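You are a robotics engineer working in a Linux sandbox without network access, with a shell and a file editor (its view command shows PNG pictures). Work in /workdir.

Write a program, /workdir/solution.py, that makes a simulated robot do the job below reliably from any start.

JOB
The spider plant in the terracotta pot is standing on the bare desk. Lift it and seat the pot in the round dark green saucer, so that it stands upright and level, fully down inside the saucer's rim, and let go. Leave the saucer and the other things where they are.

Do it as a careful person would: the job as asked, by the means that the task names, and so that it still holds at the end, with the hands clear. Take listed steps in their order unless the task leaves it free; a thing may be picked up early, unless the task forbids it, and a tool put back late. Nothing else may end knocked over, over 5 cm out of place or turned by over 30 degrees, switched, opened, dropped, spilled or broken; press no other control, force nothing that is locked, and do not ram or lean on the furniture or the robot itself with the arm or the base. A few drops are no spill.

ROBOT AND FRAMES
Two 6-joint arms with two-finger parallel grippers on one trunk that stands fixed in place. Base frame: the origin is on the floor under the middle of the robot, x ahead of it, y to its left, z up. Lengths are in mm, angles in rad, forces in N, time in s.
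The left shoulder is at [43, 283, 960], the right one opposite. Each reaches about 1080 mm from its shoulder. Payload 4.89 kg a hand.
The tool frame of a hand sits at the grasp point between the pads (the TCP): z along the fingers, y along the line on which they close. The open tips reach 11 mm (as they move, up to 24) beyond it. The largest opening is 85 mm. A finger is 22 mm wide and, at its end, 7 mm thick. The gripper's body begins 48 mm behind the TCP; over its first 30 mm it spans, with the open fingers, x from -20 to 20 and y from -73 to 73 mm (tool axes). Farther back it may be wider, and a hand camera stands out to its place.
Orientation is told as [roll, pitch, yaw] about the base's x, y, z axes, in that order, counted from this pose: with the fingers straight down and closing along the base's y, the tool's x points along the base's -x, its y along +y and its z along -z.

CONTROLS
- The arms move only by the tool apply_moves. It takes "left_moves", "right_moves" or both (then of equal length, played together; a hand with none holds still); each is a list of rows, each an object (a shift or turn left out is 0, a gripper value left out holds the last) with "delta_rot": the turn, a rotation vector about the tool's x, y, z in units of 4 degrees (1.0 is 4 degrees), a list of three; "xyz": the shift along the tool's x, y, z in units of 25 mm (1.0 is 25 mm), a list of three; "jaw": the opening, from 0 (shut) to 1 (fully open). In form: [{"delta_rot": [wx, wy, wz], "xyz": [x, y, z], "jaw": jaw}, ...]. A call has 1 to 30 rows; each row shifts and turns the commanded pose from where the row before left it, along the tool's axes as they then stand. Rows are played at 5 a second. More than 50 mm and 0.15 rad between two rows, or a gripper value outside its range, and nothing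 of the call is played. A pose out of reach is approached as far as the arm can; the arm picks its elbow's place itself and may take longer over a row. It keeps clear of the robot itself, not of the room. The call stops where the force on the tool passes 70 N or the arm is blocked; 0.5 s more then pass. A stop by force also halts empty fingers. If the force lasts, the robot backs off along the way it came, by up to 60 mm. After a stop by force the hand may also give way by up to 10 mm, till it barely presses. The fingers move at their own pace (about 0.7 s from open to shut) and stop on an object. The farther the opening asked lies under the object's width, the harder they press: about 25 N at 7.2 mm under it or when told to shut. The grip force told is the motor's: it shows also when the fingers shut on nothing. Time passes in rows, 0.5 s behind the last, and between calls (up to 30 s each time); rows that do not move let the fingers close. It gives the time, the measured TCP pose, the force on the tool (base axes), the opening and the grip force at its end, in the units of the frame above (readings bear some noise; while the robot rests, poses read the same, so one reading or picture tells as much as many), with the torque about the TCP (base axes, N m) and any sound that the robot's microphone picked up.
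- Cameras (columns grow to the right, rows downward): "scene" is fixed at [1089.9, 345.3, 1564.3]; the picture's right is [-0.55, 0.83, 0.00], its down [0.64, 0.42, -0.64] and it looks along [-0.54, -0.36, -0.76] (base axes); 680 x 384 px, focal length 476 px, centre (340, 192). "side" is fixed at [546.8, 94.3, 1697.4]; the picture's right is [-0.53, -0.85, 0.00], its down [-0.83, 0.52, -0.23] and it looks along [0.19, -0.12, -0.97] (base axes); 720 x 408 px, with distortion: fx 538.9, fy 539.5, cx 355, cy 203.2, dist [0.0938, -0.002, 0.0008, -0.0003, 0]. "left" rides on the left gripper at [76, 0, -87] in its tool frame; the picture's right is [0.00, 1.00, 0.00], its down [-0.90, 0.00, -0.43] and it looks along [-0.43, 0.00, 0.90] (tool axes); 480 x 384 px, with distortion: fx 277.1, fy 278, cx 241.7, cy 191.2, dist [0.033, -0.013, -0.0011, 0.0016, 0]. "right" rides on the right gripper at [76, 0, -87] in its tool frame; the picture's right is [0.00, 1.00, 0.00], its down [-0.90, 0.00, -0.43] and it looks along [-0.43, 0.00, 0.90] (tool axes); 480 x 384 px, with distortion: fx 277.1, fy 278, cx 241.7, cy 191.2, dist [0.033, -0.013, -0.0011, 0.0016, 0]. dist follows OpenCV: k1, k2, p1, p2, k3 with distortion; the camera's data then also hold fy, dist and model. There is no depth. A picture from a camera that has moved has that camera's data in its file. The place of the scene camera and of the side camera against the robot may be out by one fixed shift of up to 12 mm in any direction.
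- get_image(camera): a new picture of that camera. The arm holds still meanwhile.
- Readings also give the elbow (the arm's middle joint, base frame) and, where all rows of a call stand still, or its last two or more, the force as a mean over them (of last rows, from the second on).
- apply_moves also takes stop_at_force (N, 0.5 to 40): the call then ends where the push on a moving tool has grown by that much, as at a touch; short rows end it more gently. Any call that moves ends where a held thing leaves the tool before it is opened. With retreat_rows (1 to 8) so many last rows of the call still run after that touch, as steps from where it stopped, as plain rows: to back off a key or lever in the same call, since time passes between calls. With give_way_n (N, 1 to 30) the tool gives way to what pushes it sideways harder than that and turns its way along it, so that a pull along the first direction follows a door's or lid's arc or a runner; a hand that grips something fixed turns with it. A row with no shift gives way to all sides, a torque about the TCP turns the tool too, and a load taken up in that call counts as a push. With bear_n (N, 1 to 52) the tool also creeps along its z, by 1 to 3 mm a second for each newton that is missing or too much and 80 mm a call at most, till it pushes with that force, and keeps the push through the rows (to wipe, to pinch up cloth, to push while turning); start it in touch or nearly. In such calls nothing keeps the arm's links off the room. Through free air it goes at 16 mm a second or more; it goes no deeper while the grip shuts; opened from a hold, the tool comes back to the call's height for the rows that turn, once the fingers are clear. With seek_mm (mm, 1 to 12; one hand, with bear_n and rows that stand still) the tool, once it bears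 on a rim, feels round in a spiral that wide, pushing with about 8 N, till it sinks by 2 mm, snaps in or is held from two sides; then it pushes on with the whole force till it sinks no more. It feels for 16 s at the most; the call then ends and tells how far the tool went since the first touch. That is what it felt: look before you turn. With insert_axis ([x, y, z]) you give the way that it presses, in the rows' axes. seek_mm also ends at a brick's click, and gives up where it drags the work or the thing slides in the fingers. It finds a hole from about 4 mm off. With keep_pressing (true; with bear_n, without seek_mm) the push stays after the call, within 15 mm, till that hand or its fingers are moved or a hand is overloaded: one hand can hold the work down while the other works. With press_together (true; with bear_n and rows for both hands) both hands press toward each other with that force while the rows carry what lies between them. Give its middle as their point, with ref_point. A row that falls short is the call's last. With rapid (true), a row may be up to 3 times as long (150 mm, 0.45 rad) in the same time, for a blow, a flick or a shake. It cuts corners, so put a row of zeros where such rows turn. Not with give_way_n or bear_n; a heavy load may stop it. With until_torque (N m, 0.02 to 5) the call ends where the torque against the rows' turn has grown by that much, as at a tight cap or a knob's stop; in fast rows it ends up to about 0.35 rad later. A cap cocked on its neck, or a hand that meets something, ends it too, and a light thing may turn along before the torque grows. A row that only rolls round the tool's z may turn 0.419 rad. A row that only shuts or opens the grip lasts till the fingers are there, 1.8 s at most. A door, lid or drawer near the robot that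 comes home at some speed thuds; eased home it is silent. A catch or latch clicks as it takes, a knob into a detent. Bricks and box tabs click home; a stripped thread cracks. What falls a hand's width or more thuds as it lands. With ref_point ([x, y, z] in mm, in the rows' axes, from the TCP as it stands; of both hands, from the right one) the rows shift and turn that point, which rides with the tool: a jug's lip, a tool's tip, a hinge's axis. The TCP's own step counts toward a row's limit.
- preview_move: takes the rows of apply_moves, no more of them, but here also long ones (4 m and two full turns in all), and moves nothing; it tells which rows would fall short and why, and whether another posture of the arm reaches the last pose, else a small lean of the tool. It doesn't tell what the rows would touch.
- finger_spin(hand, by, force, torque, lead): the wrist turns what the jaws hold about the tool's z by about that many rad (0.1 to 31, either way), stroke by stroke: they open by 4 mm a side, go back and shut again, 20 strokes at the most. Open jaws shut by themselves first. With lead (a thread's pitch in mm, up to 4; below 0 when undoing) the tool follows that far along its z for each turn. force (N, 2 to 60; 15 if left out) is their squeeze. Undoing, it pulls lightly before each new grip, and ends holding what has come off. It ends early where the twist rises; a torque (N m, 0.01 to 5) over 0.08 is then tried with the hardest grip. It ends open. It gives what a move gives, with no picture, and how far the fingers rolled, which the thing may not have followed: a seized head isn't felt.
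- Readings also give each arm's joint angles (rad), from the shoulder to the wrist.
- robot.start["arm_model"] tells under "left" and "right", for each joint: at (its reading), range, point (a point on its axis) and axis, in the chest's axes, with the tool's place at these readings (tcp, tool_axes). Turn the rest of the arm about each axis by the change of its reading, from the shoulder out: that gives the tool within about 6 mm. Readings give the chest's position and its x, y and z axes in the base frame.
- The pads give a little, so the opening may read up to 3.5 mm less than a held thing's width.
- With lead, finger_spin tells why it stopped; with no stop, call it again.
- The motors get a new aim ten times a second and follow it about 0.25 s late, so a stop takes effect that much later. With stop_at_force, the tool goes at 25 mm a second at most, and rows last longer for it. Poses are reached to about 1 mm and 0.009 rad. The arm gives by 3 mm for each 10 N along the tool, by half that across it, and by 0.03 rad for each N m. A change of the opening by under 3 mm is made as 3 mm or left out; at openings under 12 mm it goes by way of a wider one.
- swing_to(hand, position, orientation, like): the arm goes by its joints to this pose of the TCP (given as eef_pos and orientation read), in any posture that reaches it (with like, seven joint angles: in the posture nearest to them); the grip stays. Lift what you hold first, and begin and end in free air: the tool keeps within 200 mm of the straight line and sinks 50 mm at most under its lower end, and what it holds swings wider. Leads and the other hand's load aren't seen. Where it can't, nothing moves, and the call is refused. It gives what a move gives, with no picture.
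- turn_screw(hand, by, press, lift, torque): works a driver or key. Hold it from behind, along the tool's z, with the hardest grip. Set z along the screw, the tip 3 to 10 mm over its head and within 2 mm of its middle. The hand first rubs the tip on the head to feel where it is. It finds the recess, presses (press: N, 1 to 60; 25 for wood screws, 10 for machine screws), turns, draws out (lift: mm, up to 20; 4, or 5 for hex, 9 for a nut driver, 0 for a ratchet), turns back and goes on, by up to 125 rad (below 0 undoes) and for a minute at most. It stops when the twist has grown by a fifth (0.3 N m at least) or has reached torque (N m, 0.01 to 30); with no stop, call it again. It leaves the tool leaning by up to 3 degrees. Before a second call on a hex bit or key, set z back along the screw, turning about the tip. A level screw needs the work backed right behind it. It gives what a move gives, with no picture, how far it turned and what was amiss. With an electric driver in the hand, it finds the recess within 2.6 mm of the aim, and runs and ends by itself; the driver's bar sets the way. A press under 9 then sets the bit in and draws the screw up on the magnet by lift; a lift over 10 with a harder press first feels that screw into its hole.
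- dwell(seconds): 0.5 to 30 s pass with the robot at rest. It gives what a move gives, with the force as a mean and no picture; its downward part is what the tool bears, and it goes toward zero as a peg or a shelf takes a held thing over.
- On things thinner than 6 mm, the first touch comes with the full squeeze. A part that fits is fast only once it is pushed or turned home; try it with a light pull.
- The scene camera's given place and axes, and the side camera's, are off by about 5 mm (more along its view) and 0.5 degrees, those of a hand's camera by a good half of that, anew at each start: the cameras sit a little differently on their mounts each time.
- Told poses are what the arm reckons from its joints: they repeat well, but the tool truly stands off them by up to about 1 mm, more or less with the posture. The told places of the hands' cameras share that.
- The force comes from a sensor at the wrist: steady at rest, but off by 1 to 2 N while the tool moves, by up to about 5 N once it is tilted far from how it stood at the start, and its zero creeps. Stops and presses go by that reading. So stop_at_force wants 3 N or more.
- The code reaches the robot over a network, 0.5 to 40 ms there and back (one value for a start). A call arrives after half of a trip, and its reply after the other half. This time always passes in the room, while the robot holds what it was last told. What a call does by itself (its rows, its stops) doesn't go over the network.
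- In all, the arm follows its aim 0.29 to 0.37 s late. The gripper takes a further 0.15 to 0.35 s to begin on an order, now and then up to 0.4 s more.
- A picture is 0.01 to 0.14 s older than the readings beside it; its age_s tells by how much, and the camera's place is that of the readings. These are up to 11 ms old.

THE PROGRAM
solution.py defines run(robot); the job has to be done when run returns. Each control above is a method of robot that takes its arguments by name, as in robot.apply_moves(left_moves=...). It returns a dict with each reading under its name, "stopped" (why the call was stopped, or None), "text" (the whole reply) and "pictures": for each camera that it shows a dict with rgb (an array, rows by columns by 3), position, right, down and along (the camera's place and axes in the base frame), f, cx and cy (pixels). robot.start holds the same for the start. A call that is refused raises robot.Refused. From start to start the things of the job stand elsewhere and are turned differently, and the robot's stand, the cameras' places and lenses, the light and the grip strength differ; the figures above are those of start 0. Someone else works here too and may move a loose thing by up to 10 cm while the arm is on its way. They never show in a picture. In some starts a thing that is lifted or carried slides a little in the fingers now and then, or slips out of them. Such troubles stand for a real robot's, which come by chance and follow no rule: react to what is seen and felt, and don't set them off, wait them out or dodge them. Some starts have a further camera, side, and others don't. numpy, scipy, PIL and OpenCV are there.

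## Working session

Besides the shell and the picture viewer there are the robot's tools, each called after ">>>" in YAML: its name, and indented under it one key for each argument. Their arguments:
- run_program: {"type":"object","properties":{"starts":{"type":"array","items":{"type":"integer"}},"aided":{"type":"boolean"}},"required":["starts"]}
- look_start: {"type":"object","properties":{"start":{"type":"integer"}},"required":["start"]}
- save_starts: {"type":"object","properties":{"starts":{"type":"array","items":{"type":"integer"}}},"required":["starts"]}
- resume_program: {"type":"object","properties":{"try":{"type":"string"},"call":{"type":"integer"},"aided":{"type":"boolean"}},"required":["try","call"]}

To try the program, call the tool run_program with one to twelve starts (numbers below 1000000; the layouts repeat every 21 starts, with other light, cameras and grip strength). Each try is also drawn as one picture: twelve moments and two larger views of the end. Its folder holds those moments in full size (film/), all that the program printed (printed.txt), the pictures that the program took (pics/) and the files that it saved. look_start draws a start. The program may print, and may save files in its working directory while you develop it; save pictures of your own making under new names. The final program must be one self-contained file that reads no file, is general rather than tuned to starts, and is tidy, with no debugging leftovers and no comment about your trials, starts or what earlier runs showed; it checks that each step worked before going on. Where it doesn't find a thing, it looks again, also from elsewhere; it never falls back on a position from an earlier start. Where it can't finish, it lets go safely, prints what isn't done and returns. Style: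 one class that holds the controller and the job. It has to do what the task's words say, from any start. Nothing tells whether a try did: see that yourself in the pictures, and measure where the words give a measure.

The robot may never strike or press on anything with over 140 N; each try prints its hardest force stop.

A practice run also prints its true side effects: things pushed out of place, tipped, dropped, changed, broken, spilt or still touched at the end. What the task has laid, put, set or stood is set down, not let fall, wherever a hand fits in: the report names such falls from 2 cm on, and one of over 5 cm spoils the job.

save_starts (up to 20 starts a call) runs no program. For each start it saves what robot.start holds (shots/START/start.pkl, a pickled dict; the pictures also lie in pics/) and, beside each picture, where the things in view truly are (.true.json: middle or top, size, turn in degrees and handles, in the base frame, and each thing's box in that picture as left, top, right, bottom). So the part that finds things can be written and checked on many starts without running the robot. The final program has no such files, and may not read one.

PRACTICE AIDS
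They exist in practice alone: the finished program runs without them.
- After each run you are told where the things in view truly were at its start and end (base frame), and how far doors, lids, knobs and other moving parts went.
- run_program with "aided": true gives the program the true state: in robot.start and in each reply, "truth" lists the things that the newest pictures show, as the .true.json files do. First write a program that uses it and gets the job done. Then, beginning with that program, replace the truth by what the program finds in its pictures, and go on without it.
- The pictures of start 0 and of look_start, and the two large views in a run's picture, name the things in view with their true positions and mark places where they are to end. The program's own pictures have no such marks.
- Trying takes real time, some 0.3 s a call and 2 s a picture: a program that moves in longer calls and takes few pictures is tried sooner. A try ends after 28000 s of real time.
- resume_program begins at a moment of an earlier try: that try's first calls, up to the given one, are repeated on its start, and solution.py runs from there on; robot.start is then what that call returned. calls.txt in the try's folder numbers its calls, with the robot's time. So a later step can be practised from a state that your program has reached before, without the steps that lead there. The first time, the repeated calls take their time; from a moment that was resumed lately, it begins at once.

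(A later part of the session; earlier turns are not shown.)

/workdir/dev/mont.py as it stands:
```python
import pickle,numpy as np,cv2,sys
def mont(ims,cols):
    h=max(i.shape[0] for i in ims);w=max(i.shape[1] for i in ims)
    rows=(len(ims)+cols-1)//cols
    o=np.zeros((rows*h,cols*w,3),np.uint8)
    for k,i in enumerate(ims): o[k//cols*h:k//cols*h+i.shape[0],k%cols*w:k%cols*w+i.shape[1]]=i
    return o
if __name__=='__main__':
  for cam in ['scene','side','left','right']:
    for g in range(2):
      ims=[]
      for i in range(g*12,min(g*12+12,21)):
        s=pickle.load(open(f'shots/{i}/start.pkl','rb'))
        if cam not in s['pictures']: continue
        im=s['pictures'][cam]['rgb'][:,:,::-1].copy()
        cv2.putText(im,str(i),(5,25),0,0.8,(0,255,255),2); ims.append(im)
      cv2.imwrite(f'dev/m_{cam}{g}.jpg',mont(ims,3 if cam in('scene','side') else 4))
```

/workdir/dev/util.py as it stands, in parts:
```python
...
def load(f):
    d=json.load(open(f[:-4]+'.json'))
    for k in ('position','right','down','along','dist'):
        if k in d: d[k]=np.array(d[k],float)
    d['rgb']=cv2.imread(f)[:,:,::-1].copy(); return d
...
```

```bash
cd /workdir; cat dev/plant.py dev/plan0.py dev/plan1.py dev/util.py dev/reach.py dev/show.py; sed -n 1,60p dev/carve2.py
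```

```text
import numpy as np
LEAVES = [
    [(-39, 30, 186), (-128, 83, 223), (-216, 149, 215), (-275, 205, 164), (-312, 250, 90)],
    [(-53, 31, 179), (-141, 77, 187), (-212, 131, 156), (-249, 172, 91), (-264, 201, 0)],
    [(-55, 28, 174), (-124, 63, 177), (-178, 82, 140), (-205, 85, 70), (-206, 74, 0)],
    [(-33, 44, 179), (-114, 98, 180), (-181, 129, 143), (-218, 143, 83), (-215, 140, 0)],
    [(-29, 35, 187), (-44, 67, 216), (-72, 98, 225), (-101, 115, 209), (-131, 120, 171)],
    [(-33, 23, 186), (-59, 28, 232), (-85, 37, 242), (-110, 44, 225), (-127, 48, 168)],
    [(-33, 22, 188), (-48, 24, 245), (-71, 26, 272), (-100, 26, 245), (-120, 24, 190)],
    [(-25, 22, 190), (-3, 14, 258), (13, -18, 314), (15, -41, 305), (10, -49, 219)],
    [(-21, 23, 185), (5, 18, 236), (38, -11, 280), (64, -48, 302), (86, -90, 305)],
    [(-38, -29, 189), (-32, -46, 226), (-35, -73, 256), (-40, -100, 265), (-44, -123, 250)],
    [(-33, -28, 182), (-23, -41, 208), (-10, -61, 231), (3, -83, 239), (20, -108, 229)],
    [(-35, -30, 178), (-28, -33, 198), (-8, -56, 207), (13, -84, 199), (32, -113, 176)],
    [(-58, -36, 180), (-82, -65, 196), (-104, -95, 192), (-121, -116, 170), (-136, -131, 131)],
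    [(-58, -25, 181), (-112, -29, 185), (-154, -40, 156), (-182, -50, 100), (-195, -52, 10)],
    [(-62, -32, 178), (-104, -47, 190), (-147, -73, 154), (-177, -87, 98), (-197, -76, 30)],
    [(-27, 4, 187), (-13, 10, 201), (9, 9, 207), (31, 6, 204), (56, 3, 191)],
    [(-13, 1, 181), (-8, 1, 191), (10, -5, 194), (41, -13, 188), (83, -18, 174)],
    [(-12, 9, 180), (0, 16, 194), (23, 30, 195), (48, 42, 187), (75, 50, 177)],
]
from scipy.interpolate import CubicSpline
PTS=np.concatenate([CubicSpline(np.arange(5),l)(np.linspace(0,4,21)) for l in LEAVES])
HAND=[(-11,11,26,24),(-15,15,52,-20),(-19,19,65,-45),(-36,36,36,-95),(-55,98,16,-87)]
def grip(phi,al,be,flip):
    r=np.stack([np.cos(phi),np.sin(phi),0*phi],-1); t=np.stack([-np.sin(phi),np.cos(phi),0*phi],-1); up=np.array([0,0,1.])
    al=al[...,None];be=be[...,None]
    back=(up*np.cos(al)+r*np.sin(al))*np.cos(be)+t*np.sin(be)
    y=(r*np.cos(al)-up*np.sin(al))*flip[...,None]
    R=np.stack([np.cross(y,-back),y,-back],-1)
    return 100*r+up*163+back*10,R
def clear(p,R):
    q=np.einsum('nkj,nji->nki',PTS[None]-p[:,None],R); d=1e9
    for x0,x1,y,z in HAND:
        e=np.stack([np.maximum(x0-q[...,0],q[...,0]-x1),abs(q[...,1])-y,q[...,2]-z],-1)
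        d=np.minimum(d,np.linalg.norm(np.maximum(e,0),axis=-1)+np.minimum(e.max(-1),0))
    return d.min(1)
if __name__=='__main__':
    import cv2
    rows=[]
    for al in (0,15,30,45):
        row=[]
        for fl in (1,-1):
            BE,PH=np.meshgrid(np.radians(np.arange(-50,51,5.)),np.radians(np.arange(0,360,5.)),indexing='ij')
            d=clear(*grip(PH.ravel(),np.full(PH.size,np.radians(al)),BE.ravel(),np.full(PH.size,fl))).reshape(PH.shape)
            im=np.zeros(d.shape+(3,),np.uint8)
            for th,col in ((-5,(0,0,160)),(0,(0,120,255)),(5,(0,255,255)),(10,(0,200,0)),(20,(255,255,255))): im[d>th]=col
            im=cv2.resize(im,None,fx=11,fy=9,interpolation=cv2.INTER_NEAREST); im=cv2.copyMakeBorder(im,0,22,0,30,cv2.BORDER_CONSTANT,value=(90,90,90))
            for a in range(0,360,30): cv2.putText(im,str(a),(a*11//5,205),0,.45,(255,255,255)); cv2.line(im,(a*11//5+5,0),(a*11//5+5,190),(255,0,0))
            cv2.line(im,(0,94),(792,94),(255,0,0)); cv2.putText(im,f'a{al}',(792,20),0,.4,(255,255,255));cv2.putText(im,f'f{fl}',(792,40),0,.4,(255,255,255))
            row.append(im)
        rows.append(np.hstack(row))
    cv2.imwrite('z.jpg',np.vstack(rows))
import numpy as np,itertools,time,sys
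from scipy.spatial.transform import Rotation as Rot
from plant import PTS
from reach import L
def Rz(a): return Rot.from_rotvec(np.multiply.outer(a,[0,0,1.])).as_matrix()
def ik(sg,p,R):
    z=R[...,2];W=p-242*z-np.array([60,420*sg,960])
    d=np.hypot(W[...,0],W[...,1]); az=np.arctan2(W[...,1],W[...,0])+sg*np.arcsin(134/np.maximum(d,135))
    f=np.stack([np.cos(az),np.sin(az),0*az],-1); n=np.stack([-np.sin(az),np.cos(az),0*az],-1)
    a=np.cross(z,n); s=np.linalg.norm(a,axis=-1,keepdims=True); a/=s
    J=W-100*a
    return np.hypot((J*f).sum(-1),J[...,2]),np.arctan2((R[...,1]*a).sum(-1),-(R[...,0]*a).sum(-1)),s[...,0]
H=138
def option(th,ga,w,roll=0):
    R=(Rot.from_euler('z',ga,degrees=True)*Rot.from_euler('y',-90-th,degrees=True)*Rot.from_euler('z',roll,degrees=True)).as_matrix()
    hw,tip=(42.5,11) if w else (7,24)
    C=np.array([[x,y,tip] for x in(-11,11) for y in(-hw,hw)])@R.T
    d=C@[1,0,-.28]; k=C[d<d.min()+.5].mean(0)
    rr=65+.28*H
    return np.array([np.sqrt(rr*rr-hw*hw) if w else rr,0,H])-k,R
def clear(p,R,w):
    HAND=[(-11,11,54 if w else 11,11 if w else 24),(-19,19,73 if w else 55,-15),(-36,36,36,-95),(-55,98,16,-87),(-55,55,55,-185)]
    q=np.einsum('nkj,nji->nki',PTS[None]-p[:,None],R); d=1e9
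    for x0,x1,y,z in HAND:
        e=np.stack([np.maximum(x0-q[...,0],q[...,0]-x1),abs(q[...,1])-y,q[...,2]-z],-1)
        d=np.minimum(d,np.linalg.norm(np.maximum(e,0),axis=-1)+np.minimum(e.max(-1),0))
    return d.min(1)
O=[(th,0,1,r) for th in(20,30,40,50) for r in (0,180)]+[(th,ga,0,r) for th in(20,30,40,50) for ga in(-45,-30,-15,0,15,30,45) for r in (0,180)]
PH=np.radians(np.arange(0,360,4.)); Z=Rz(PH)
P0,R0=map(np.array,zip(*[option(*o) for o in O]))
P=np.einsum('aij,oj->aoi',Z,P0);RR=np.einsum('aij,ojk->aoik',Z,R0)
CL=np.stack([clear(P[:,i],RR[:,i],o[2]) for i,o in enumerate(O)],1)
Oa=np.array(O)
def plan(c,s,turn,mask,dps=(-45,-30,-15,0,15,30,45,60)):
    best=(1e9,)
    c=np.array([c[0],c[1],765.]);s=np.array([s[0],s[1],775.])
    for dp in dps:
        r=[]
        for sg in(1,-1):
            E=[];J=[];S=[]
            for t in (0,.33,.67,1):
                Q=Rz(np.radians(turn+dp*t)); e,j,sn=ik(sg,P@Q.T+c+(s-c)*t,Q@RR);E.append(e);J.append(j);S.append(sn)
            m=817-np.max(E,0); j=np.where(np.abs(np.diff(J,axis=0)).max(0)>2,4,np.abs(J).max(0))
            cost=np.maximum(0,30-m)*.2+np.maximum(0,14-m)*3+np.maximum(0,20-CL)*.3+np.maximum(0,10-CL)*3+100*(j>2.9)+(Oa[:,2]==0)*4+abs(Oa[:,1])*.05+abs(Oa[:,0]-32)*.05+(Oa[:,3]>0)*4+1000*~mask
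            k=cost.argmin(1);a=np.arange(len(PH)); x=[cost[a,k],k,m[a,k],CL[a,k],j[a,k]]
            r.append(x if sg==1 else [np.roll(v,-45) for v in x])
        tot=r[0][0]+r[1][0]+abs(dp)*.06; a=tot.argmin()
        best=min(best,(round(tot[a],1),dp,int(a*4+turn)%360,*[(O[x[1][a]],int(x[2][a]),int(x[3][a]),round(float(x[4][a]),1)) for x in r]))
    return (float(best[0]),)+best[1:]
if __name__=='__main__':
    for i,(c,s,yaw) in enumerate(L):
        print(i,int(yaw+90),plan(c,s,yaw+90,(Oa[:,2]==1)&(Oa[:,3]==0)))
        b=plan(c,s,yaw+90,Oa[:,2]>=0)
        if b[3][0][2:]!=(1,0) or b[4][0][2:]!=(1,0): print('      any',b)
import numpy as np,sys
from plan0 import Rz,ik,Rot,PTS,L
RIM=np.array([[106*np.cos(a),106*np.sin(a),z] for a in np.radians(np.arange(0,360,6)) for z in (174,148)])
def option(th,ga,w,roll):
    th,ga=np.radians([th,ga]); z=-np.array([np.cos(th)*np.cos(ga),np.cos(th)*np.sin(ga),np.sin(th)])
    n=np.array([1,0,-.28]);n/=np.linalg.norm(n)
    y=np.cross(n,z);y/=np.linalg.norm(y); x=np.cross(y,z)
    if x@n>0: x,y=-x,-y
    R=np.array([x,y,z]).T; tip={85:11,45:21,0:24}[w]; hw=max(w/2,5)
    k=R@[11,0,tip]
    if roll: 
        R=R@Rz(np.radians(roll))
        if roll!=180: k=k-x*4; hw=11
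    H=140-hw*abs(y[2]); rr=65+.28*H
    return np.array([np.sqrt(rr*rr-(hw*y[1])**2),0,H])-k,R
def clear(p,R,w,PTS=PTS,k=0):
    tip={85:11,45:21,0:24}[w]
    HAND=[(-11,11,w/2+11,tip),(-15,15,{85:73,45:57,0:38}[w],tip-40),(-19,19,{85:73,45:68,0:58}[w],-45),(-36,36,36,-95),(-55,98,16,-87),(-55,55,55,-185)][k:]
    q=np.einsum('nkj,nji->nki',PTS[None]-p[:,None],R); d=1e9
    for x0,x1,y,z in HAND:
        e=np.stack([np.maximum(x0-q[...,0],q[...,0]-x1),abs(q[...,1])-y,q[...,2]-z],-1)
        d=np.minimum(d,np.linalg.norm(np.maximum(e,0),axis=-1)+np.minimum(e.max(-1),0))
    return d.min(1)
O=[(th,ga,w,r) for th in(15,25,35,45) for ga in(-45,-30,-15,0,15,30,45) for w,r in ((85,0),(85,180),(45,0),(45,180),(0,0),(0,180),(0,90),(0,-90))]
PH=np.radians(np.arange(0,360,4.)); Z=Rz(PH)
P0,R0=map(np.array,zip(*[option(*o) for o in O]))
ok=[clear(p[None],R[None],o[2],RIM,2)[0]>4 and (p+R@[83,0,-105])[2]>125 for p,R,o in zip(P0,R0,O)]
O=[o for o,k in zip(O,ok) if k];P0=P0[ok];R0=R0[ok]
P=np.einsum('aij,oj->aoi',Z,P0);RR=np.einsum('aij,ojk->aoik',Z,R0)
CL=np.stack([clear(P[:,i],RR[:,i],o[2]) for i,o in enumerate(O)],1)
Oa=np.array(O)
def plan(c,s,turn,mask,dps=(-45,-30,-15,0,15,30,45,60),offs=(0,)):
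    best=(1e9,); Om=Oa[mask]; C=CL[:,mask]
    c=np.array([c[0],c[1],765.]);s=np.array([s[0],s[1],775.])
    for dp in dps:
        r=[]
        for sg in(1,-1):
            E=[];J=[];S=[]
            for t in (0,.5,1):
                Q=Rz(np.radians(turn+dp*t)); e,j,sn=ik(sg,P[:,mask]@Q.T+c+(s-c)*t,Q@RR[:,mask]);E.append(e);J.append(j);S.append(sn)
            m=817-np.max(E,0); j=np.where(np.abs(np.diff(J,axis=0)).max(0)>2,4,np.abs(J).max(0))
            cost=np.maximum(0,30-m)*.2+np.maximum(0,14-m)*3+np.maximum(0,20-C)*.3+np.maximum(0,10-C)*3+100*(j>2.9)+(85-Om[:,2])/20+abs(Om[:,1])*.05+abs(Om[:,0]-30)*.05+(Om[:,3]!=0)*2+100*(np.min(S,0)<.25)
            k=cost.argmin(1);a=np.arange(len(PH)); r.append([cost[a,k],k,m[a,k],C[a,k],j[a,k]])
        for off in offs:
            q=[r[0],[np.roll(v,-45-off//4) for v in r[1]]]
            tot=q[0][0]+q[1][0]+abs(dp)*.06+abs(off)*.2; a=tot.argmin()
            best=min(best,(float(round(tot[a],1)),dp,int(a*4+turn)%360,off,*[(Om[x[1][a]].tolist(),int(x[2][a]),int(x[3][a]),round(float(x[4][a]),1)) for x in q]))
    return best
if __name__=='__main__':
    print(len(O))
    for i in (4,7,11,13,15,18,19):
        c,s,yaw=L[i]
        for name,m in (('85',(Oa[:,2]==85)&(Oa[:,3]==0)),('85f',Oa[:,2]==85),('85/45',Oa[:,2]>0),('all',Oa[:,2]>=0)):
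            print(i,name,plan(c,s,yaw+90,m))
        print(i,'off',plan(c,s,yaw+90,Oa[:,2]>0,offs=(-16,-8,0,8,16)))
import numpy as np,cv2,json,glob,pickle
from mont import mont
def load(f):
    d=json.load(open(f[:-4]+'.json'))
    for k in ('position','right','down','along','dist'):
        if k in d: d[k]=np.array(d[k],float)
    d['rgb']=cv2.imread(f)[:,:,::-1].copy(); return d
def proj(p,X):
    q=(X-p['position'])@np.array([p['right'],p['down'],p['along']]).T
    z=np.maximum(q[...,2],1e-3); x=q[...,0]/z;y=q[...,1]/z
    k1,k2,p1,p2,k3=p.get('dist',np.zeros(5)); r=np.minimum(x*x+y*y,2)
    g=1+r*(k1+r*(k2+r*k3))
    return np.stack([p['f']*(x*g+2*p1*x*y+p2*(r+2*x*x))+p['cx'],p.get('fy',p['f'])*(y*g+p1*(r+2*y*y)+2*p2*x*y)+p['cy']],-1)
def truth(i):
    T={}
    for f in glob.glob(f'/workdir/shots/{i}/pics/*.true.json'):
        for t in json.load(open(f))['things']: T[t['name']]=t
    return T
import numpy as np,json,glob
from scipy.spatial.transform import Rotation as Rot
def grip(c,phi,al,be):
    r=np.stack([np.cos(phi),np.sin(phi),0*phi],-1); t=np.stack([-np.sin(phi),np.cos(phi),0*phi],-1); up=np.array([0,0,1.])
    al=al[...,None];be=be[...,None]
    u=up*np.cos(al)+r*np.sin(al)
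    back=u*np.cos(be)+t*np.sin(be)
    p=np.array([c[0],c[1],750+160+25])+100*r+back*12
    return p,-back
def ext(h,p,z):
    sg=1 if h=='left' else -1
    W=p-242*z-np.array([60,420*sg,960])
    d=np.hypot(W[...,0],W[...,1]); az=np.arctan2(W[...,1],W[...,0])+sg*np.arcsin(134/d)
    f=np.stack([np.cos(az),np.sin(az),0*az],-1); n=np.stack([-np.sin(az),np.cos(az),0*az],-1)
    a=np.cross(z,n); a/=np.linalg.norm(a,axis=-1,keepdims=True)
    J=W-100*a
    return np.hypot((J*f).sum(-1),J[...,2])
L=[]
for i in range(21):
    T={}
    for f in glob.glob(f'/workdir/shots/{i}/pics/*.true.json'):
        for t in json.load(open(f))['things']: T[t['name']]=t
    L.append((T['spider plant']['centre'],T['saucer']['top'],T['spider plant']['yaw']))
if __name__=='__main__':
  print(ext('left',np.array([512.1,228,1095.]),np.array([0,0,-1.])), np.hypot(np.hypot(428.9-42.8-0,0),377))
  d=np.radians
  for amax,bmax,dmax in [(0,45,0),(0,45,90),(15,45,0),(15,45,45),(15,45,90),(30,45,45),(30,45,90),(45,45,90)]:
    out=[]
    for c,s,yaw in L:
        best=(1e9,)
        PH,AL,BE=np.meshgrid(d(np.arange(0,181,5.)),d(np.arange(0,amax+1,5.)),d(np.arange(-bmax,bmax+1,5.)),indexing='ij')
        for dp in np.arange(0,dmax+1,15):
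            e=[]
            for h,o in (('left',0),('right',np.pi)):
                m=np.maximum(ext(h,*grip(c,PH+o,AL,BE)),ext(h,*grip(s,PH+o+d(dp),AL,BE)))
                e.append(m.reshape(len(PH),-1).min(1))
            e=np.maximum(*e); k=e.argmin()
            best=min(best,(e[k],k*5,dp))
        out.append(int(817-best[0]))
    print(amax,bmax,dmax,out)
import sys,cv2
sys.path.insert(0,'/workdir/dev')
from mont import mont
cols=int(sys.argv[1]); sc=float(sys.argv[2])
ims=[cv2.resize(cv2.imread(f),None,fx=sc,fy=sc,interpolation=cv2.INTER_CUBIC if sc>1 else cv2.INTER_AREA) for f in sys.argv[3:]]
cv2.imwrite('/workdir/dev/z.jpg',mont(ims,cols))
from util import *
from scipy import ndimage as ni
fs=[f for f in sorted(glob.glob('/workdir/runs/006_start20/pics/*.png')) if '/000_' not in f][:17]; del fs[3]
c=np.array([733,190,750.])
def leafness(rgb):
    L=np.log(cv2.GaussianBlur(rgb.astype(np.float32),(0,0),0.6)+8)
    a=L[...,1]-0.68*L[...,0]-0.32*L[...,2]
    bg=cv2.morphologyEx(cv2.GaussianBlur(a,(0,0),1.0),cv2.MORPH_OPEN,np.ones((11,11)))
    return np.maximum(np.clip((a-bg-0.02)/0.08,0,1)*np.clip((a+0.03)/0.05,0,1),np.clip((a-0.12)/0.05,0,1))
if __name__=='__main__':
  ax=(np.arange(-380,220,3.),np.arange(-220,300,3.),np.arange(10,350,3.))
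  G=np.stack(np.meshgrid(*ax,indexing='ij'),-1).astype(np.float32);g=G.reshape(-1,3)
  hit=np.zeros(len(g),np.float32);seen=np.zeros(len(g),np.float32);ms=[]
  for f in fs:
    p=load(f); m=leafness(p['rgb']); ms.append(np.dstack([m*255]*3).astype(np.uint8))
    m=cv2.GaussianBlur(cv2.dilate(m,np.ones((3,3))),(0,0),0.8)
    uv=np.round(proj(p,g+c)).astype(int); ok=(uv[:,0]>=0)&(uv[:,0]<480)&(uv[:,1]>=0)&(uv[:,1]<384)
    u=uv[ok]; seen[ok]+=1; hit[ok]+=m[u[:,1],u[:,0]]
  S=(hit/np.maximum(seen,9)).reshape(G.shape[:3]); np.save('S.npy',S)
  def col(v): return cv2.applyColorMap(np.clip(v*255,0,255).astype(np.uint8),cv2.COLORMAP_JET)
  top=(col((ax[2][S.argmax(2)]-134)/200)*np.clip((S.max(2)-.35)/.4,0,1)[...,None]).astype(np.uint8).transpose(1,0,2)[::-1]
  A=cv2.resize(top,None,fx=7.5,fy=7.5,interpolation=cv2.INTER_NEAREST)
  P=lambda x,y:(int((x+381.5)*2.5),int((300.5-y)*2.5))
  for x in range(-350,220,50): cv2.line(A,P(x,-220),P(x,300),(70,70,70)); cv2.putText(A,str(x),P(x,290),0,.6,(255,255,255))
  for y in range(-200,300,50): cv2.line(A,P(-380,y),P(220,y),(70,70,70)); cv2.putText(A,str(y),P(-380,y),0,.6,(255,255,255))
  cv2.circle(A,P(0,0),250,(255,255,255))
  cv2.imwrite('z.jpg',np.vstack([cv2.resize(mont(ms[:16:5],4),(A.shape[1],300)),A]))
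```

```bash
cd /workdir; ls runs/*; ls runs/008_start20/pics; cat runs/008_start20/printed.txt | cut -c1-220 | head -70; python3 -c "
import pickle
s=pickle.load(open('shots/13/start.pkl','rb'))
print(s.keys()); print({k:(v if k!='rgb' else v.shape) for k,v in s['pictures']['left'].items()}); print(s['arm_model']['left'])"
```

```text
runs/003_start0:
calls.txt
film
film.png
pics
printed.txt
solution.py

runs/004_start20:
calls.txt
film
film.png
pics
printed.txt
solution.py

runs/005_start20:
film
film.png
pics
printed.txt
solution.py

runs/006_start20:
calls.txt
film
film.png
pics
printed.txt
solution.py

runs/007_start20:
calls.txt
film
film.png
pics
printed.txt
solution.py

runs/008_start20:
calls.txt
film
film.png
pics
printed.txt
solution.py
000_left.json
000_left.png
000_right.json
000_right.png
000_scene.json
000_scene.png
000_side.json
000_side.png
005_left.json
005_left.png
006_right.json
006_right.png
015_left.json
015_left.png
016_right.json
016_right.png
017_side.json
017_side.png
019_side.json
019_side.png
022_side.json
022_side.png
024_side.json
024_side.png
026_side.json
026_side.png
031_right.json
031_right.png
032_left.json
032_left.png
033_side.json
033_side.png
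036_right.json
036_right.png
037_left.json
037_left.png
038_side.json
038_side.png
040_right.json
040_right.png
041_left.json
041_left.png
042_side.json
042_side.png
052_side.json
052_side.png
053_right.json
053_right.png
054_left.json
054_left.png
   pot [733.0, 190.0, 846.0] 0 -90.0 [750.0, 941.0]
1.1 left [ 621.3  248.2 1192.4] [621.1, 248.2, 1192.5] [0.0, -0.002, 0.0] F [-0.9, 0.2, -0.3] T [-0.03, -0.14, -0.02] w 85.2 g 0.1 
1.1 right [ 597.1 -315.9 1157. ] [597.4, -315.3, 1156.7] [0.0, -0.002, 0.0] F [0.2, 0.1, -0.5] T [-0.02, 0.05, 0.0] w 85.2 g 0.1 
5.0 left [ 733.   428.6 1111. ] [732.6, 429.2, 1111.9] [-0.004, 1.049, 1.569] F [0.0, 1.4, 0.4] T [-0.12, -0.01, -0.03] w 85.2 g 0.1 
5.0 right [ 733.   -48.6 1111. ] [733.0, -47.8, 1111.8] [0.0, 1.044, -1.571] F [0.4, -2.8, 0.8] T [0.13, 0.05, 0.05] w 85.2 g 0.0 
7.7 left [733.  388.6 921. ] [733.0, 389.0, 920.9] [-0.005, 1.049, 1.567] F [1.0, 2.1, 0.0] T [-0.19, 0.06, -0.14] w 85.2 g 0.1 
7.7 right [733.   -8.6 921. ] [733.2, -7.7, 920.6] [0.005, 1.045, -1.568] F [0.1, -2.4, 0.9] T [0.06, 0.03, 0.03] w 85.2 g 0.1 
11.4 left [733.  308.6 881. ] [732.5, 307.8, 880.8] [-0.006, 1.047, 1.568] F [0.3, 2.0, 0.9] T [-0.08, 0.01, -0.07] w 85.2 g 0.0 
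11.4 right [733.   71.4 881. ] [733.2, 73.0, 881.2] [0.004, 1.043, -1.569] F [-0.1, -2.3, 0.6] T [0.1, 0.0, 0.02] w 85.2 g 0.2 
12.3 left [733.  302.6 881. ] [732.9, 302.0, 880.8] [-0.007, 1.047, 1.565] F [0.0, 3.2, 0.6] T [-0.21, 0.01, -0.05] w 85.2 g 0.1 
12.3 right [733.   77.4 881. ] [733.0, 79.0, 881.2] [0.005, 1.043, -1.569] F [0.1, -2.8, 0.7] T [0.14, 0.01, 0.02] w 85.2 g 0.0 
13.2 left [733.  298.6 881. ] [733.0, 298.2, 880.8] [-0.005, 1.047, 1.569] F [0.1, 2.0, 0.7] T [-0.1, 0.02, -0.04] w 85.2 g 0.0 
13.2 right [733.   81.4 881. ] [733.1, 83.0, 881.0] [0.004, 1.043, -1.569] F [0.2, -2.7, 0.1] T [0.18, -0.01, 0.04] w 85.2 g 0.1 
14.1 left [733.  295.6 881. ] [733.0, 297.1, 880.9] [-0.007, 1.047, 1.567] F [2.3, 8.9, -0.1] T [-0.11, 0.01, -0.03] w 85.5 g 0.1 
14.1 right [733.   84.4 881. ] [733.4, 83.4, 880.9] [0.005, 1.046, -1.562] F [-1.4, -8.5, 0.0] T [0.2, -0.02, 0.3] w 85.2 g 1.1 
14.9 left [733.  292.6 881. ] [733.0, 297.0, 880.9] [-0.007, 1.045, 1.569] F [1.8, 16.0, -1.8] T [-0.16, 0.0, -0.03] w 85.5 g 0.6 
14.9 right [733.   87.4 881. ] [733.5, 83.7, 880.8] [0.002, 1.046, -1.562] F [-2.7, -18.4, -0.1] T [0.26, -0.01, 0.5] w 85.5 g 1.1 
15.8 left [733.  289.6 881. ] [733.1, 297.0, 881.0] [-0.005, 1.045, 1.569] F [-0.9, 23.4, -2.5] T [-0.16, -0.04, -0.08] w 85.5 g 0.5 
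15.8 right [733.   90.4 881. ] [733.6, 83.8, 880.7] [0.0, 1.046, -1.562] F [-4.6, -24.4, 0.3] T [0.23, -0.01, 0.57] w 85.5 g 1.3 
16.7 left [733.  286.6 881. ] [732.9, 296.9, 881.0] [-0.007, 1.045, 1.569] F [0.5, 30.9, -3.7] T [-0.2, 0.02, -0.08] w 85.5 g 1.1 
16.7 right [733.   93.4 881. ] [733.7, 83.9, 880.7] [-0.002, 1.046, -1.562] F [-7.1, -31.4, 0.3] T [0.29, -0.02, 0.62] w 85.5 g 1.1 
   pot [733.0, 190.0, 846.0] 0 -90.0 [750.0, 941.0]
17.9 left [733.  286.6 887. ] [733.5, 297.5, 883.8] [0.0, 1.04, 1.576] F [3.6, 32.0, -12.6] T [-0.15, 0.04, -0.03] w 85.5 g 0.9 
17.9 right [733.   93.4 887. ] [734.9, 84.3, 880.4] [-0.007, 1.036, -1.564] F [-3.6, -32.3, -11.8] T [0.11, -0.07, 0.76] w 85.5 g 1.2 
   pot [734.0, 191.0, 847.0] 1 -90.0 [749.0, 944.0]
19.0 left [733.  286.6 893. ] [734.4, 297.4, 889.4] [0.0, 1.04, 1.576] F [3.8, 30.5, -12.1] T [-0.06, 0.06, -0.12] w 85.5 g 0.5 
19.0 right [733.   93.4 893. ] [735.4, 84.4, 885.8] [-0.007, 1.035, -1.566] F [-2.8, -30.9, -13.3] T [0.11, -0.06, 0.76] w 85.5 g 0.7 
   pot [734.0, 192.0, 852.0] 1 -90.0 [754.0, 950.0]
20.3 left [733.  286.6 901. ] [733.8, 297.2, 896.6] [0.0, 1.04, 1.576] F [3.5, 30.4, -11.7] T [-0.03, 0.05, -0.06] w 85.5 g 0.8 
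20.3 right [733.   93.4 901. ] [734.9, 84.3, 893.4] [-0.007, 1.033, -1.566] F [-3.1, -30.8, -13.0] T [0.01, -0.03, 0.74] w 85.5 g 1.4 
   pot [734.0, 191.0, 860.0] 1 -90.0 [762.0, 958.0]
22.4 left [733.  286.6 921. ] [733.8, 297.1, 917.1] [0.0, 1.04, 1.576] F [3.4, 32.9, -12.7] T [-0.24, 0.05, -0.15] w 85.5 g 0.8 
22.4 right [733.   93.4 921. ] [734.7, 84.0, 913.9] [-0.007, 1.035, -1.566] F [-3.0, -33.0, -13.1] T [0.09, -0.09, 0.71] w 85.5 g 1.2 
   pot [734.0, 191.0, 880.0] 1 -90.0 [782.0, 978.0]
28.8 left [733.  286.6 921. ] [733.9, 297.2, 917.1] [0.002, 1.04, 1.576] F [3.5, 33.1, -12.3] T [-0.18, 0.06, -0.14] w 85.5 g 0.9 
28.8 right [733.   93.4 921. ] [734.6, 84.1, 914.0] [-0.007, 1.035, -1.568] F [-3.1, -33.0, -12.9] T [0.07, -0.1, 0.7] w 85.5 g 0.9 
32.3 left [741.4 129.1 921. ] [742.1, 140.3, 915.4] [0.005, 1.037, 1.577] F [3.0, 33.4, -13.3] T [-0.19, 0.05, -0.36] w 85.5 g 1.0 
32.3 right [741.4 -64.1 921. ] [742.5, -72.8, 915.3] [-0.009, 1.037, -1.571] F [-1.5, -33.0, -12.2] T [0.05, 0.04, 0.56] w 85.5 g 0.9 
   pot [742.0, 34.0, 880.0] 0 -91.0 [784.0, 976.0]
35.9 left [749.8 -28.4 921. ] [751.3, -16.5, 914.4] [0.001, 1.037, 1.569] F [1.3, 32.1, -12.9] T [-0.17, 0.03, -0.56] w 85.5 g 0.9 
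35.9 right [ 749.8 -221.6  921. ] [750.4, -229.8, 916.1] [-0.005, 1.037, -1.573] F [0.5, -31.4, -12.2] T [-0.02, 0.07, 0.39] w 85.5 g 1.3 
   pot [751.0, -124.0, 880.0] 1 -91.0 [783.0, 977.0]
40.2 left [ 761.  -238.4  921. ] [763.1, -226.5, 912.1] [0.003, 1.035, 1.564] F [-3.1, 32.0, -13.0] T [-0.05, -0.16, -0.69] w 85.5 g 0.6 
40.2 right [ 761.  -431.6  921. ] [761.1, -439.7, 917.9] [-0.005, 1.04, -1.579] F [3.3, -31.2, -11.4] T [0.07, 0.16, 0.01] w 85.5 g 0.7 
   pot [762.0, -335.0, 879.0] 2 -91.0 [780.0, 979.0]
42.6 left [ 761.  -238.4  899. ] [763.6, -227.1, 890.0] [0.004, 1.037, 1.564] F [-1.3, 31.1, -13.0] T [-0.05, -0.09, -0.86] w 85.5 g 0.8 
42.6 right [ 761.  -431.6  899. ] [761.4, -440.2, 895.9] [-0.005, 1.04, -1.579] F [3.0, -31.2, -11.0] T [-0.05, 0.18, 0.03] w 85.5 g 1.3 
43.7 left [ 761.  -238.4  893. ] [763.3, -226.8, 884.5] [0.004, 1.037, 1.565] F [-1.8, 32.7, -11.8] T [0.0, -0.09, -0.75] w 85.5 g 0.6 
43.7 right [ 761.  -431.6  893. ] [761.6, -440.0, 890.0] [-0.005, 1.04, -1.579] F [2.6, -32.9, -10.1] T [-0.02, 0.14, 0.0] w 86.0 g 1.6 
44.6 left [ 761.  -238.4  890. ] [763.1, -227.2, 884.7] [-0.002, 1.04, 1.559] F [-2.1, 31.0, -7.4] T [-0.07, -0.05, -0.83] w 85.5 g 0.8 
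44.6 right [ 761.  -431.6  890. ] [760.8, -440.2, 888.2] [0.0, 1.042, -1.576] F [3.0, -33.0, -7.8] T [0.03, 0.11, -0.02] w 86.0 g 0.9 
45.4 left [ 761.  -238.4  887. ] [763.3, -227.3, 884.8] [-0.002, 1.046, 1.56] F [-1.8, 28.8, -0.8] T [-0.13, 0.08, -0.73] w 85.5 g 1.0 
45.4 right [ 761.  -431.6  887. ] [761.1, -440.6, 886.5] [0.0, 1.044, -1.574] F [2.1, -33.2, -5.5] T [0.1, 0.09, 0.01] w 86.0 g 1.5 
46.3 left [ 761.  -238.4  884. ] [763.3, -227.4, 884.7] [-0.005, 1.051, 1.557] F [-1.5, 29.3, 4.0] T [-0.21, 0.13, -0.8] w 85.5 g 1.2 
46.3 right [ 761.  -431.6  884. ] [761.2, -440.6, 885.5] [0.004, 1.044, -1.574] F [2.4, -33.8, -1.6] T [0.13, 0.12, -0.02] w 86.0 g 1.8 
48.6 left [ 761.  -216.4  885. ] [760.6, -216.1, 883.5] [-0.007, 1.047, 1.568] F [0.6, 1.7, 0.8] T [-0.06, 0.02, -0.11] w 85.2 g 0.0 
48.6 right [ 761.  -453.6  885. ] [760.5, -449.8, 884.4] [0.002, 1.045, -1.571] F [0.5, -1.7, 0.5] T [0.06, 0.07, 0.06] w 85.2 g 0.1 
50.5 left [ 761.  -136.4  925. ] [760.6, -135.9, 923.7] [-0.007, 1.049, 1.567] F [1.3, 1.3, -0.2] T [-0.16, 0.08, -0.2] w 85.2 g 0.0 
50.5 right [ 761.  -533.6  925. ] [760.8, -530.0, 924.7] [0.002, 1.045, -1.571] F [0.3, -1.6, 0.1] T [0.1, 0.06, 0.03] w 85.2 g 0.0 
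   pot [762.0, -334.0, 850.0] 0 -91.0 [754.0, 945.0]
dict_keys(['stopped', 'text', 'clock', 'left_eef_pos', 'left_orientation', 'left_ft_force', 'left_ft_torque', 'left_width', 'left_gripper_force', 'left_joint angles', 'left_elbow', 'right_eef_pos', 'right_orientation', 'right_ft_force', 'right_ft_torque', 'right_width', 'right_gripper_force', 'right_joint angles', 'right_elbow', 'chest position', 'chest axes', 'pictures', 'arm_model'])
{'position': array([ 485.3,  275.5, 1177.6]), 'right': array([-7.e-04,  1.e+00, -6.e-04]), 'down': array([9.034e-01, 9.000e-04, 4.289e-01]), 'along': array([ 4.289e-01, -3.000e-04, -9.034e-01]), 'f': 277.1, 'cx': 241.7, 'cy': 191.2, 'fy': 278.0, 'dist': array([ 0.033 , -0.013 , -0.0011,  0.0016,  0.    ]), 'model': 'radial', 'age_s': 0.028, 'rgb': (384, 480, 3)}
{'at': [0.0192, 0.03578, 0.0, 1.66766, 1.70362, 1.57045, 0.01902], 'range': [[-2.96706, 2.96706], [-1.65806, 1.95477], [0.0, 0.0], [0.03491, 2.86234], [-1.15192, 4.76475], [-2.96706, 2.96706], [-3.05433, 3.05433]], 'point': [[60.0, 420.0, 0.0], [57.3, 282.0, 0.0], [57.3, 282.0, 0.0], [75.1, 412.7, 424.7], [463.6, 405.2, 372.8], [461.1, 278.3, 372.8], [561.1, 276.3, 272.8]], 'axis': [[0.0, 0.0, -1.0], [0.0192, 0.9998, 0.0], [0.0, 0.0, 0.0], [0.0192, 0.9998, 0.0], [-0.0192, -0.9998, 0.0], [0.9998, -0.0192, 0.0], [0.0, 0.0004, 1.0]], 'slides': [False, False, False, False, False, False, False], 'tcp': [561.1, 276.2, 130.8], 'tool_axes': [[-1.0, 0.0001, 0.0], [0.0001, 1.0, -0.0004], [0.0, -0.0004, -1.0]]}
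```

```bash
cd /workdir; python3 dev/show.py 3 1 shots/13/pics/000_scene.png shots/18/pics/000_scene.png shots/19/pics/000_scene.png shots/13/pics/000_side.png shots/18/pics/000_side.png shots/19/pics/000_side.png
```

```text
(no output)
```

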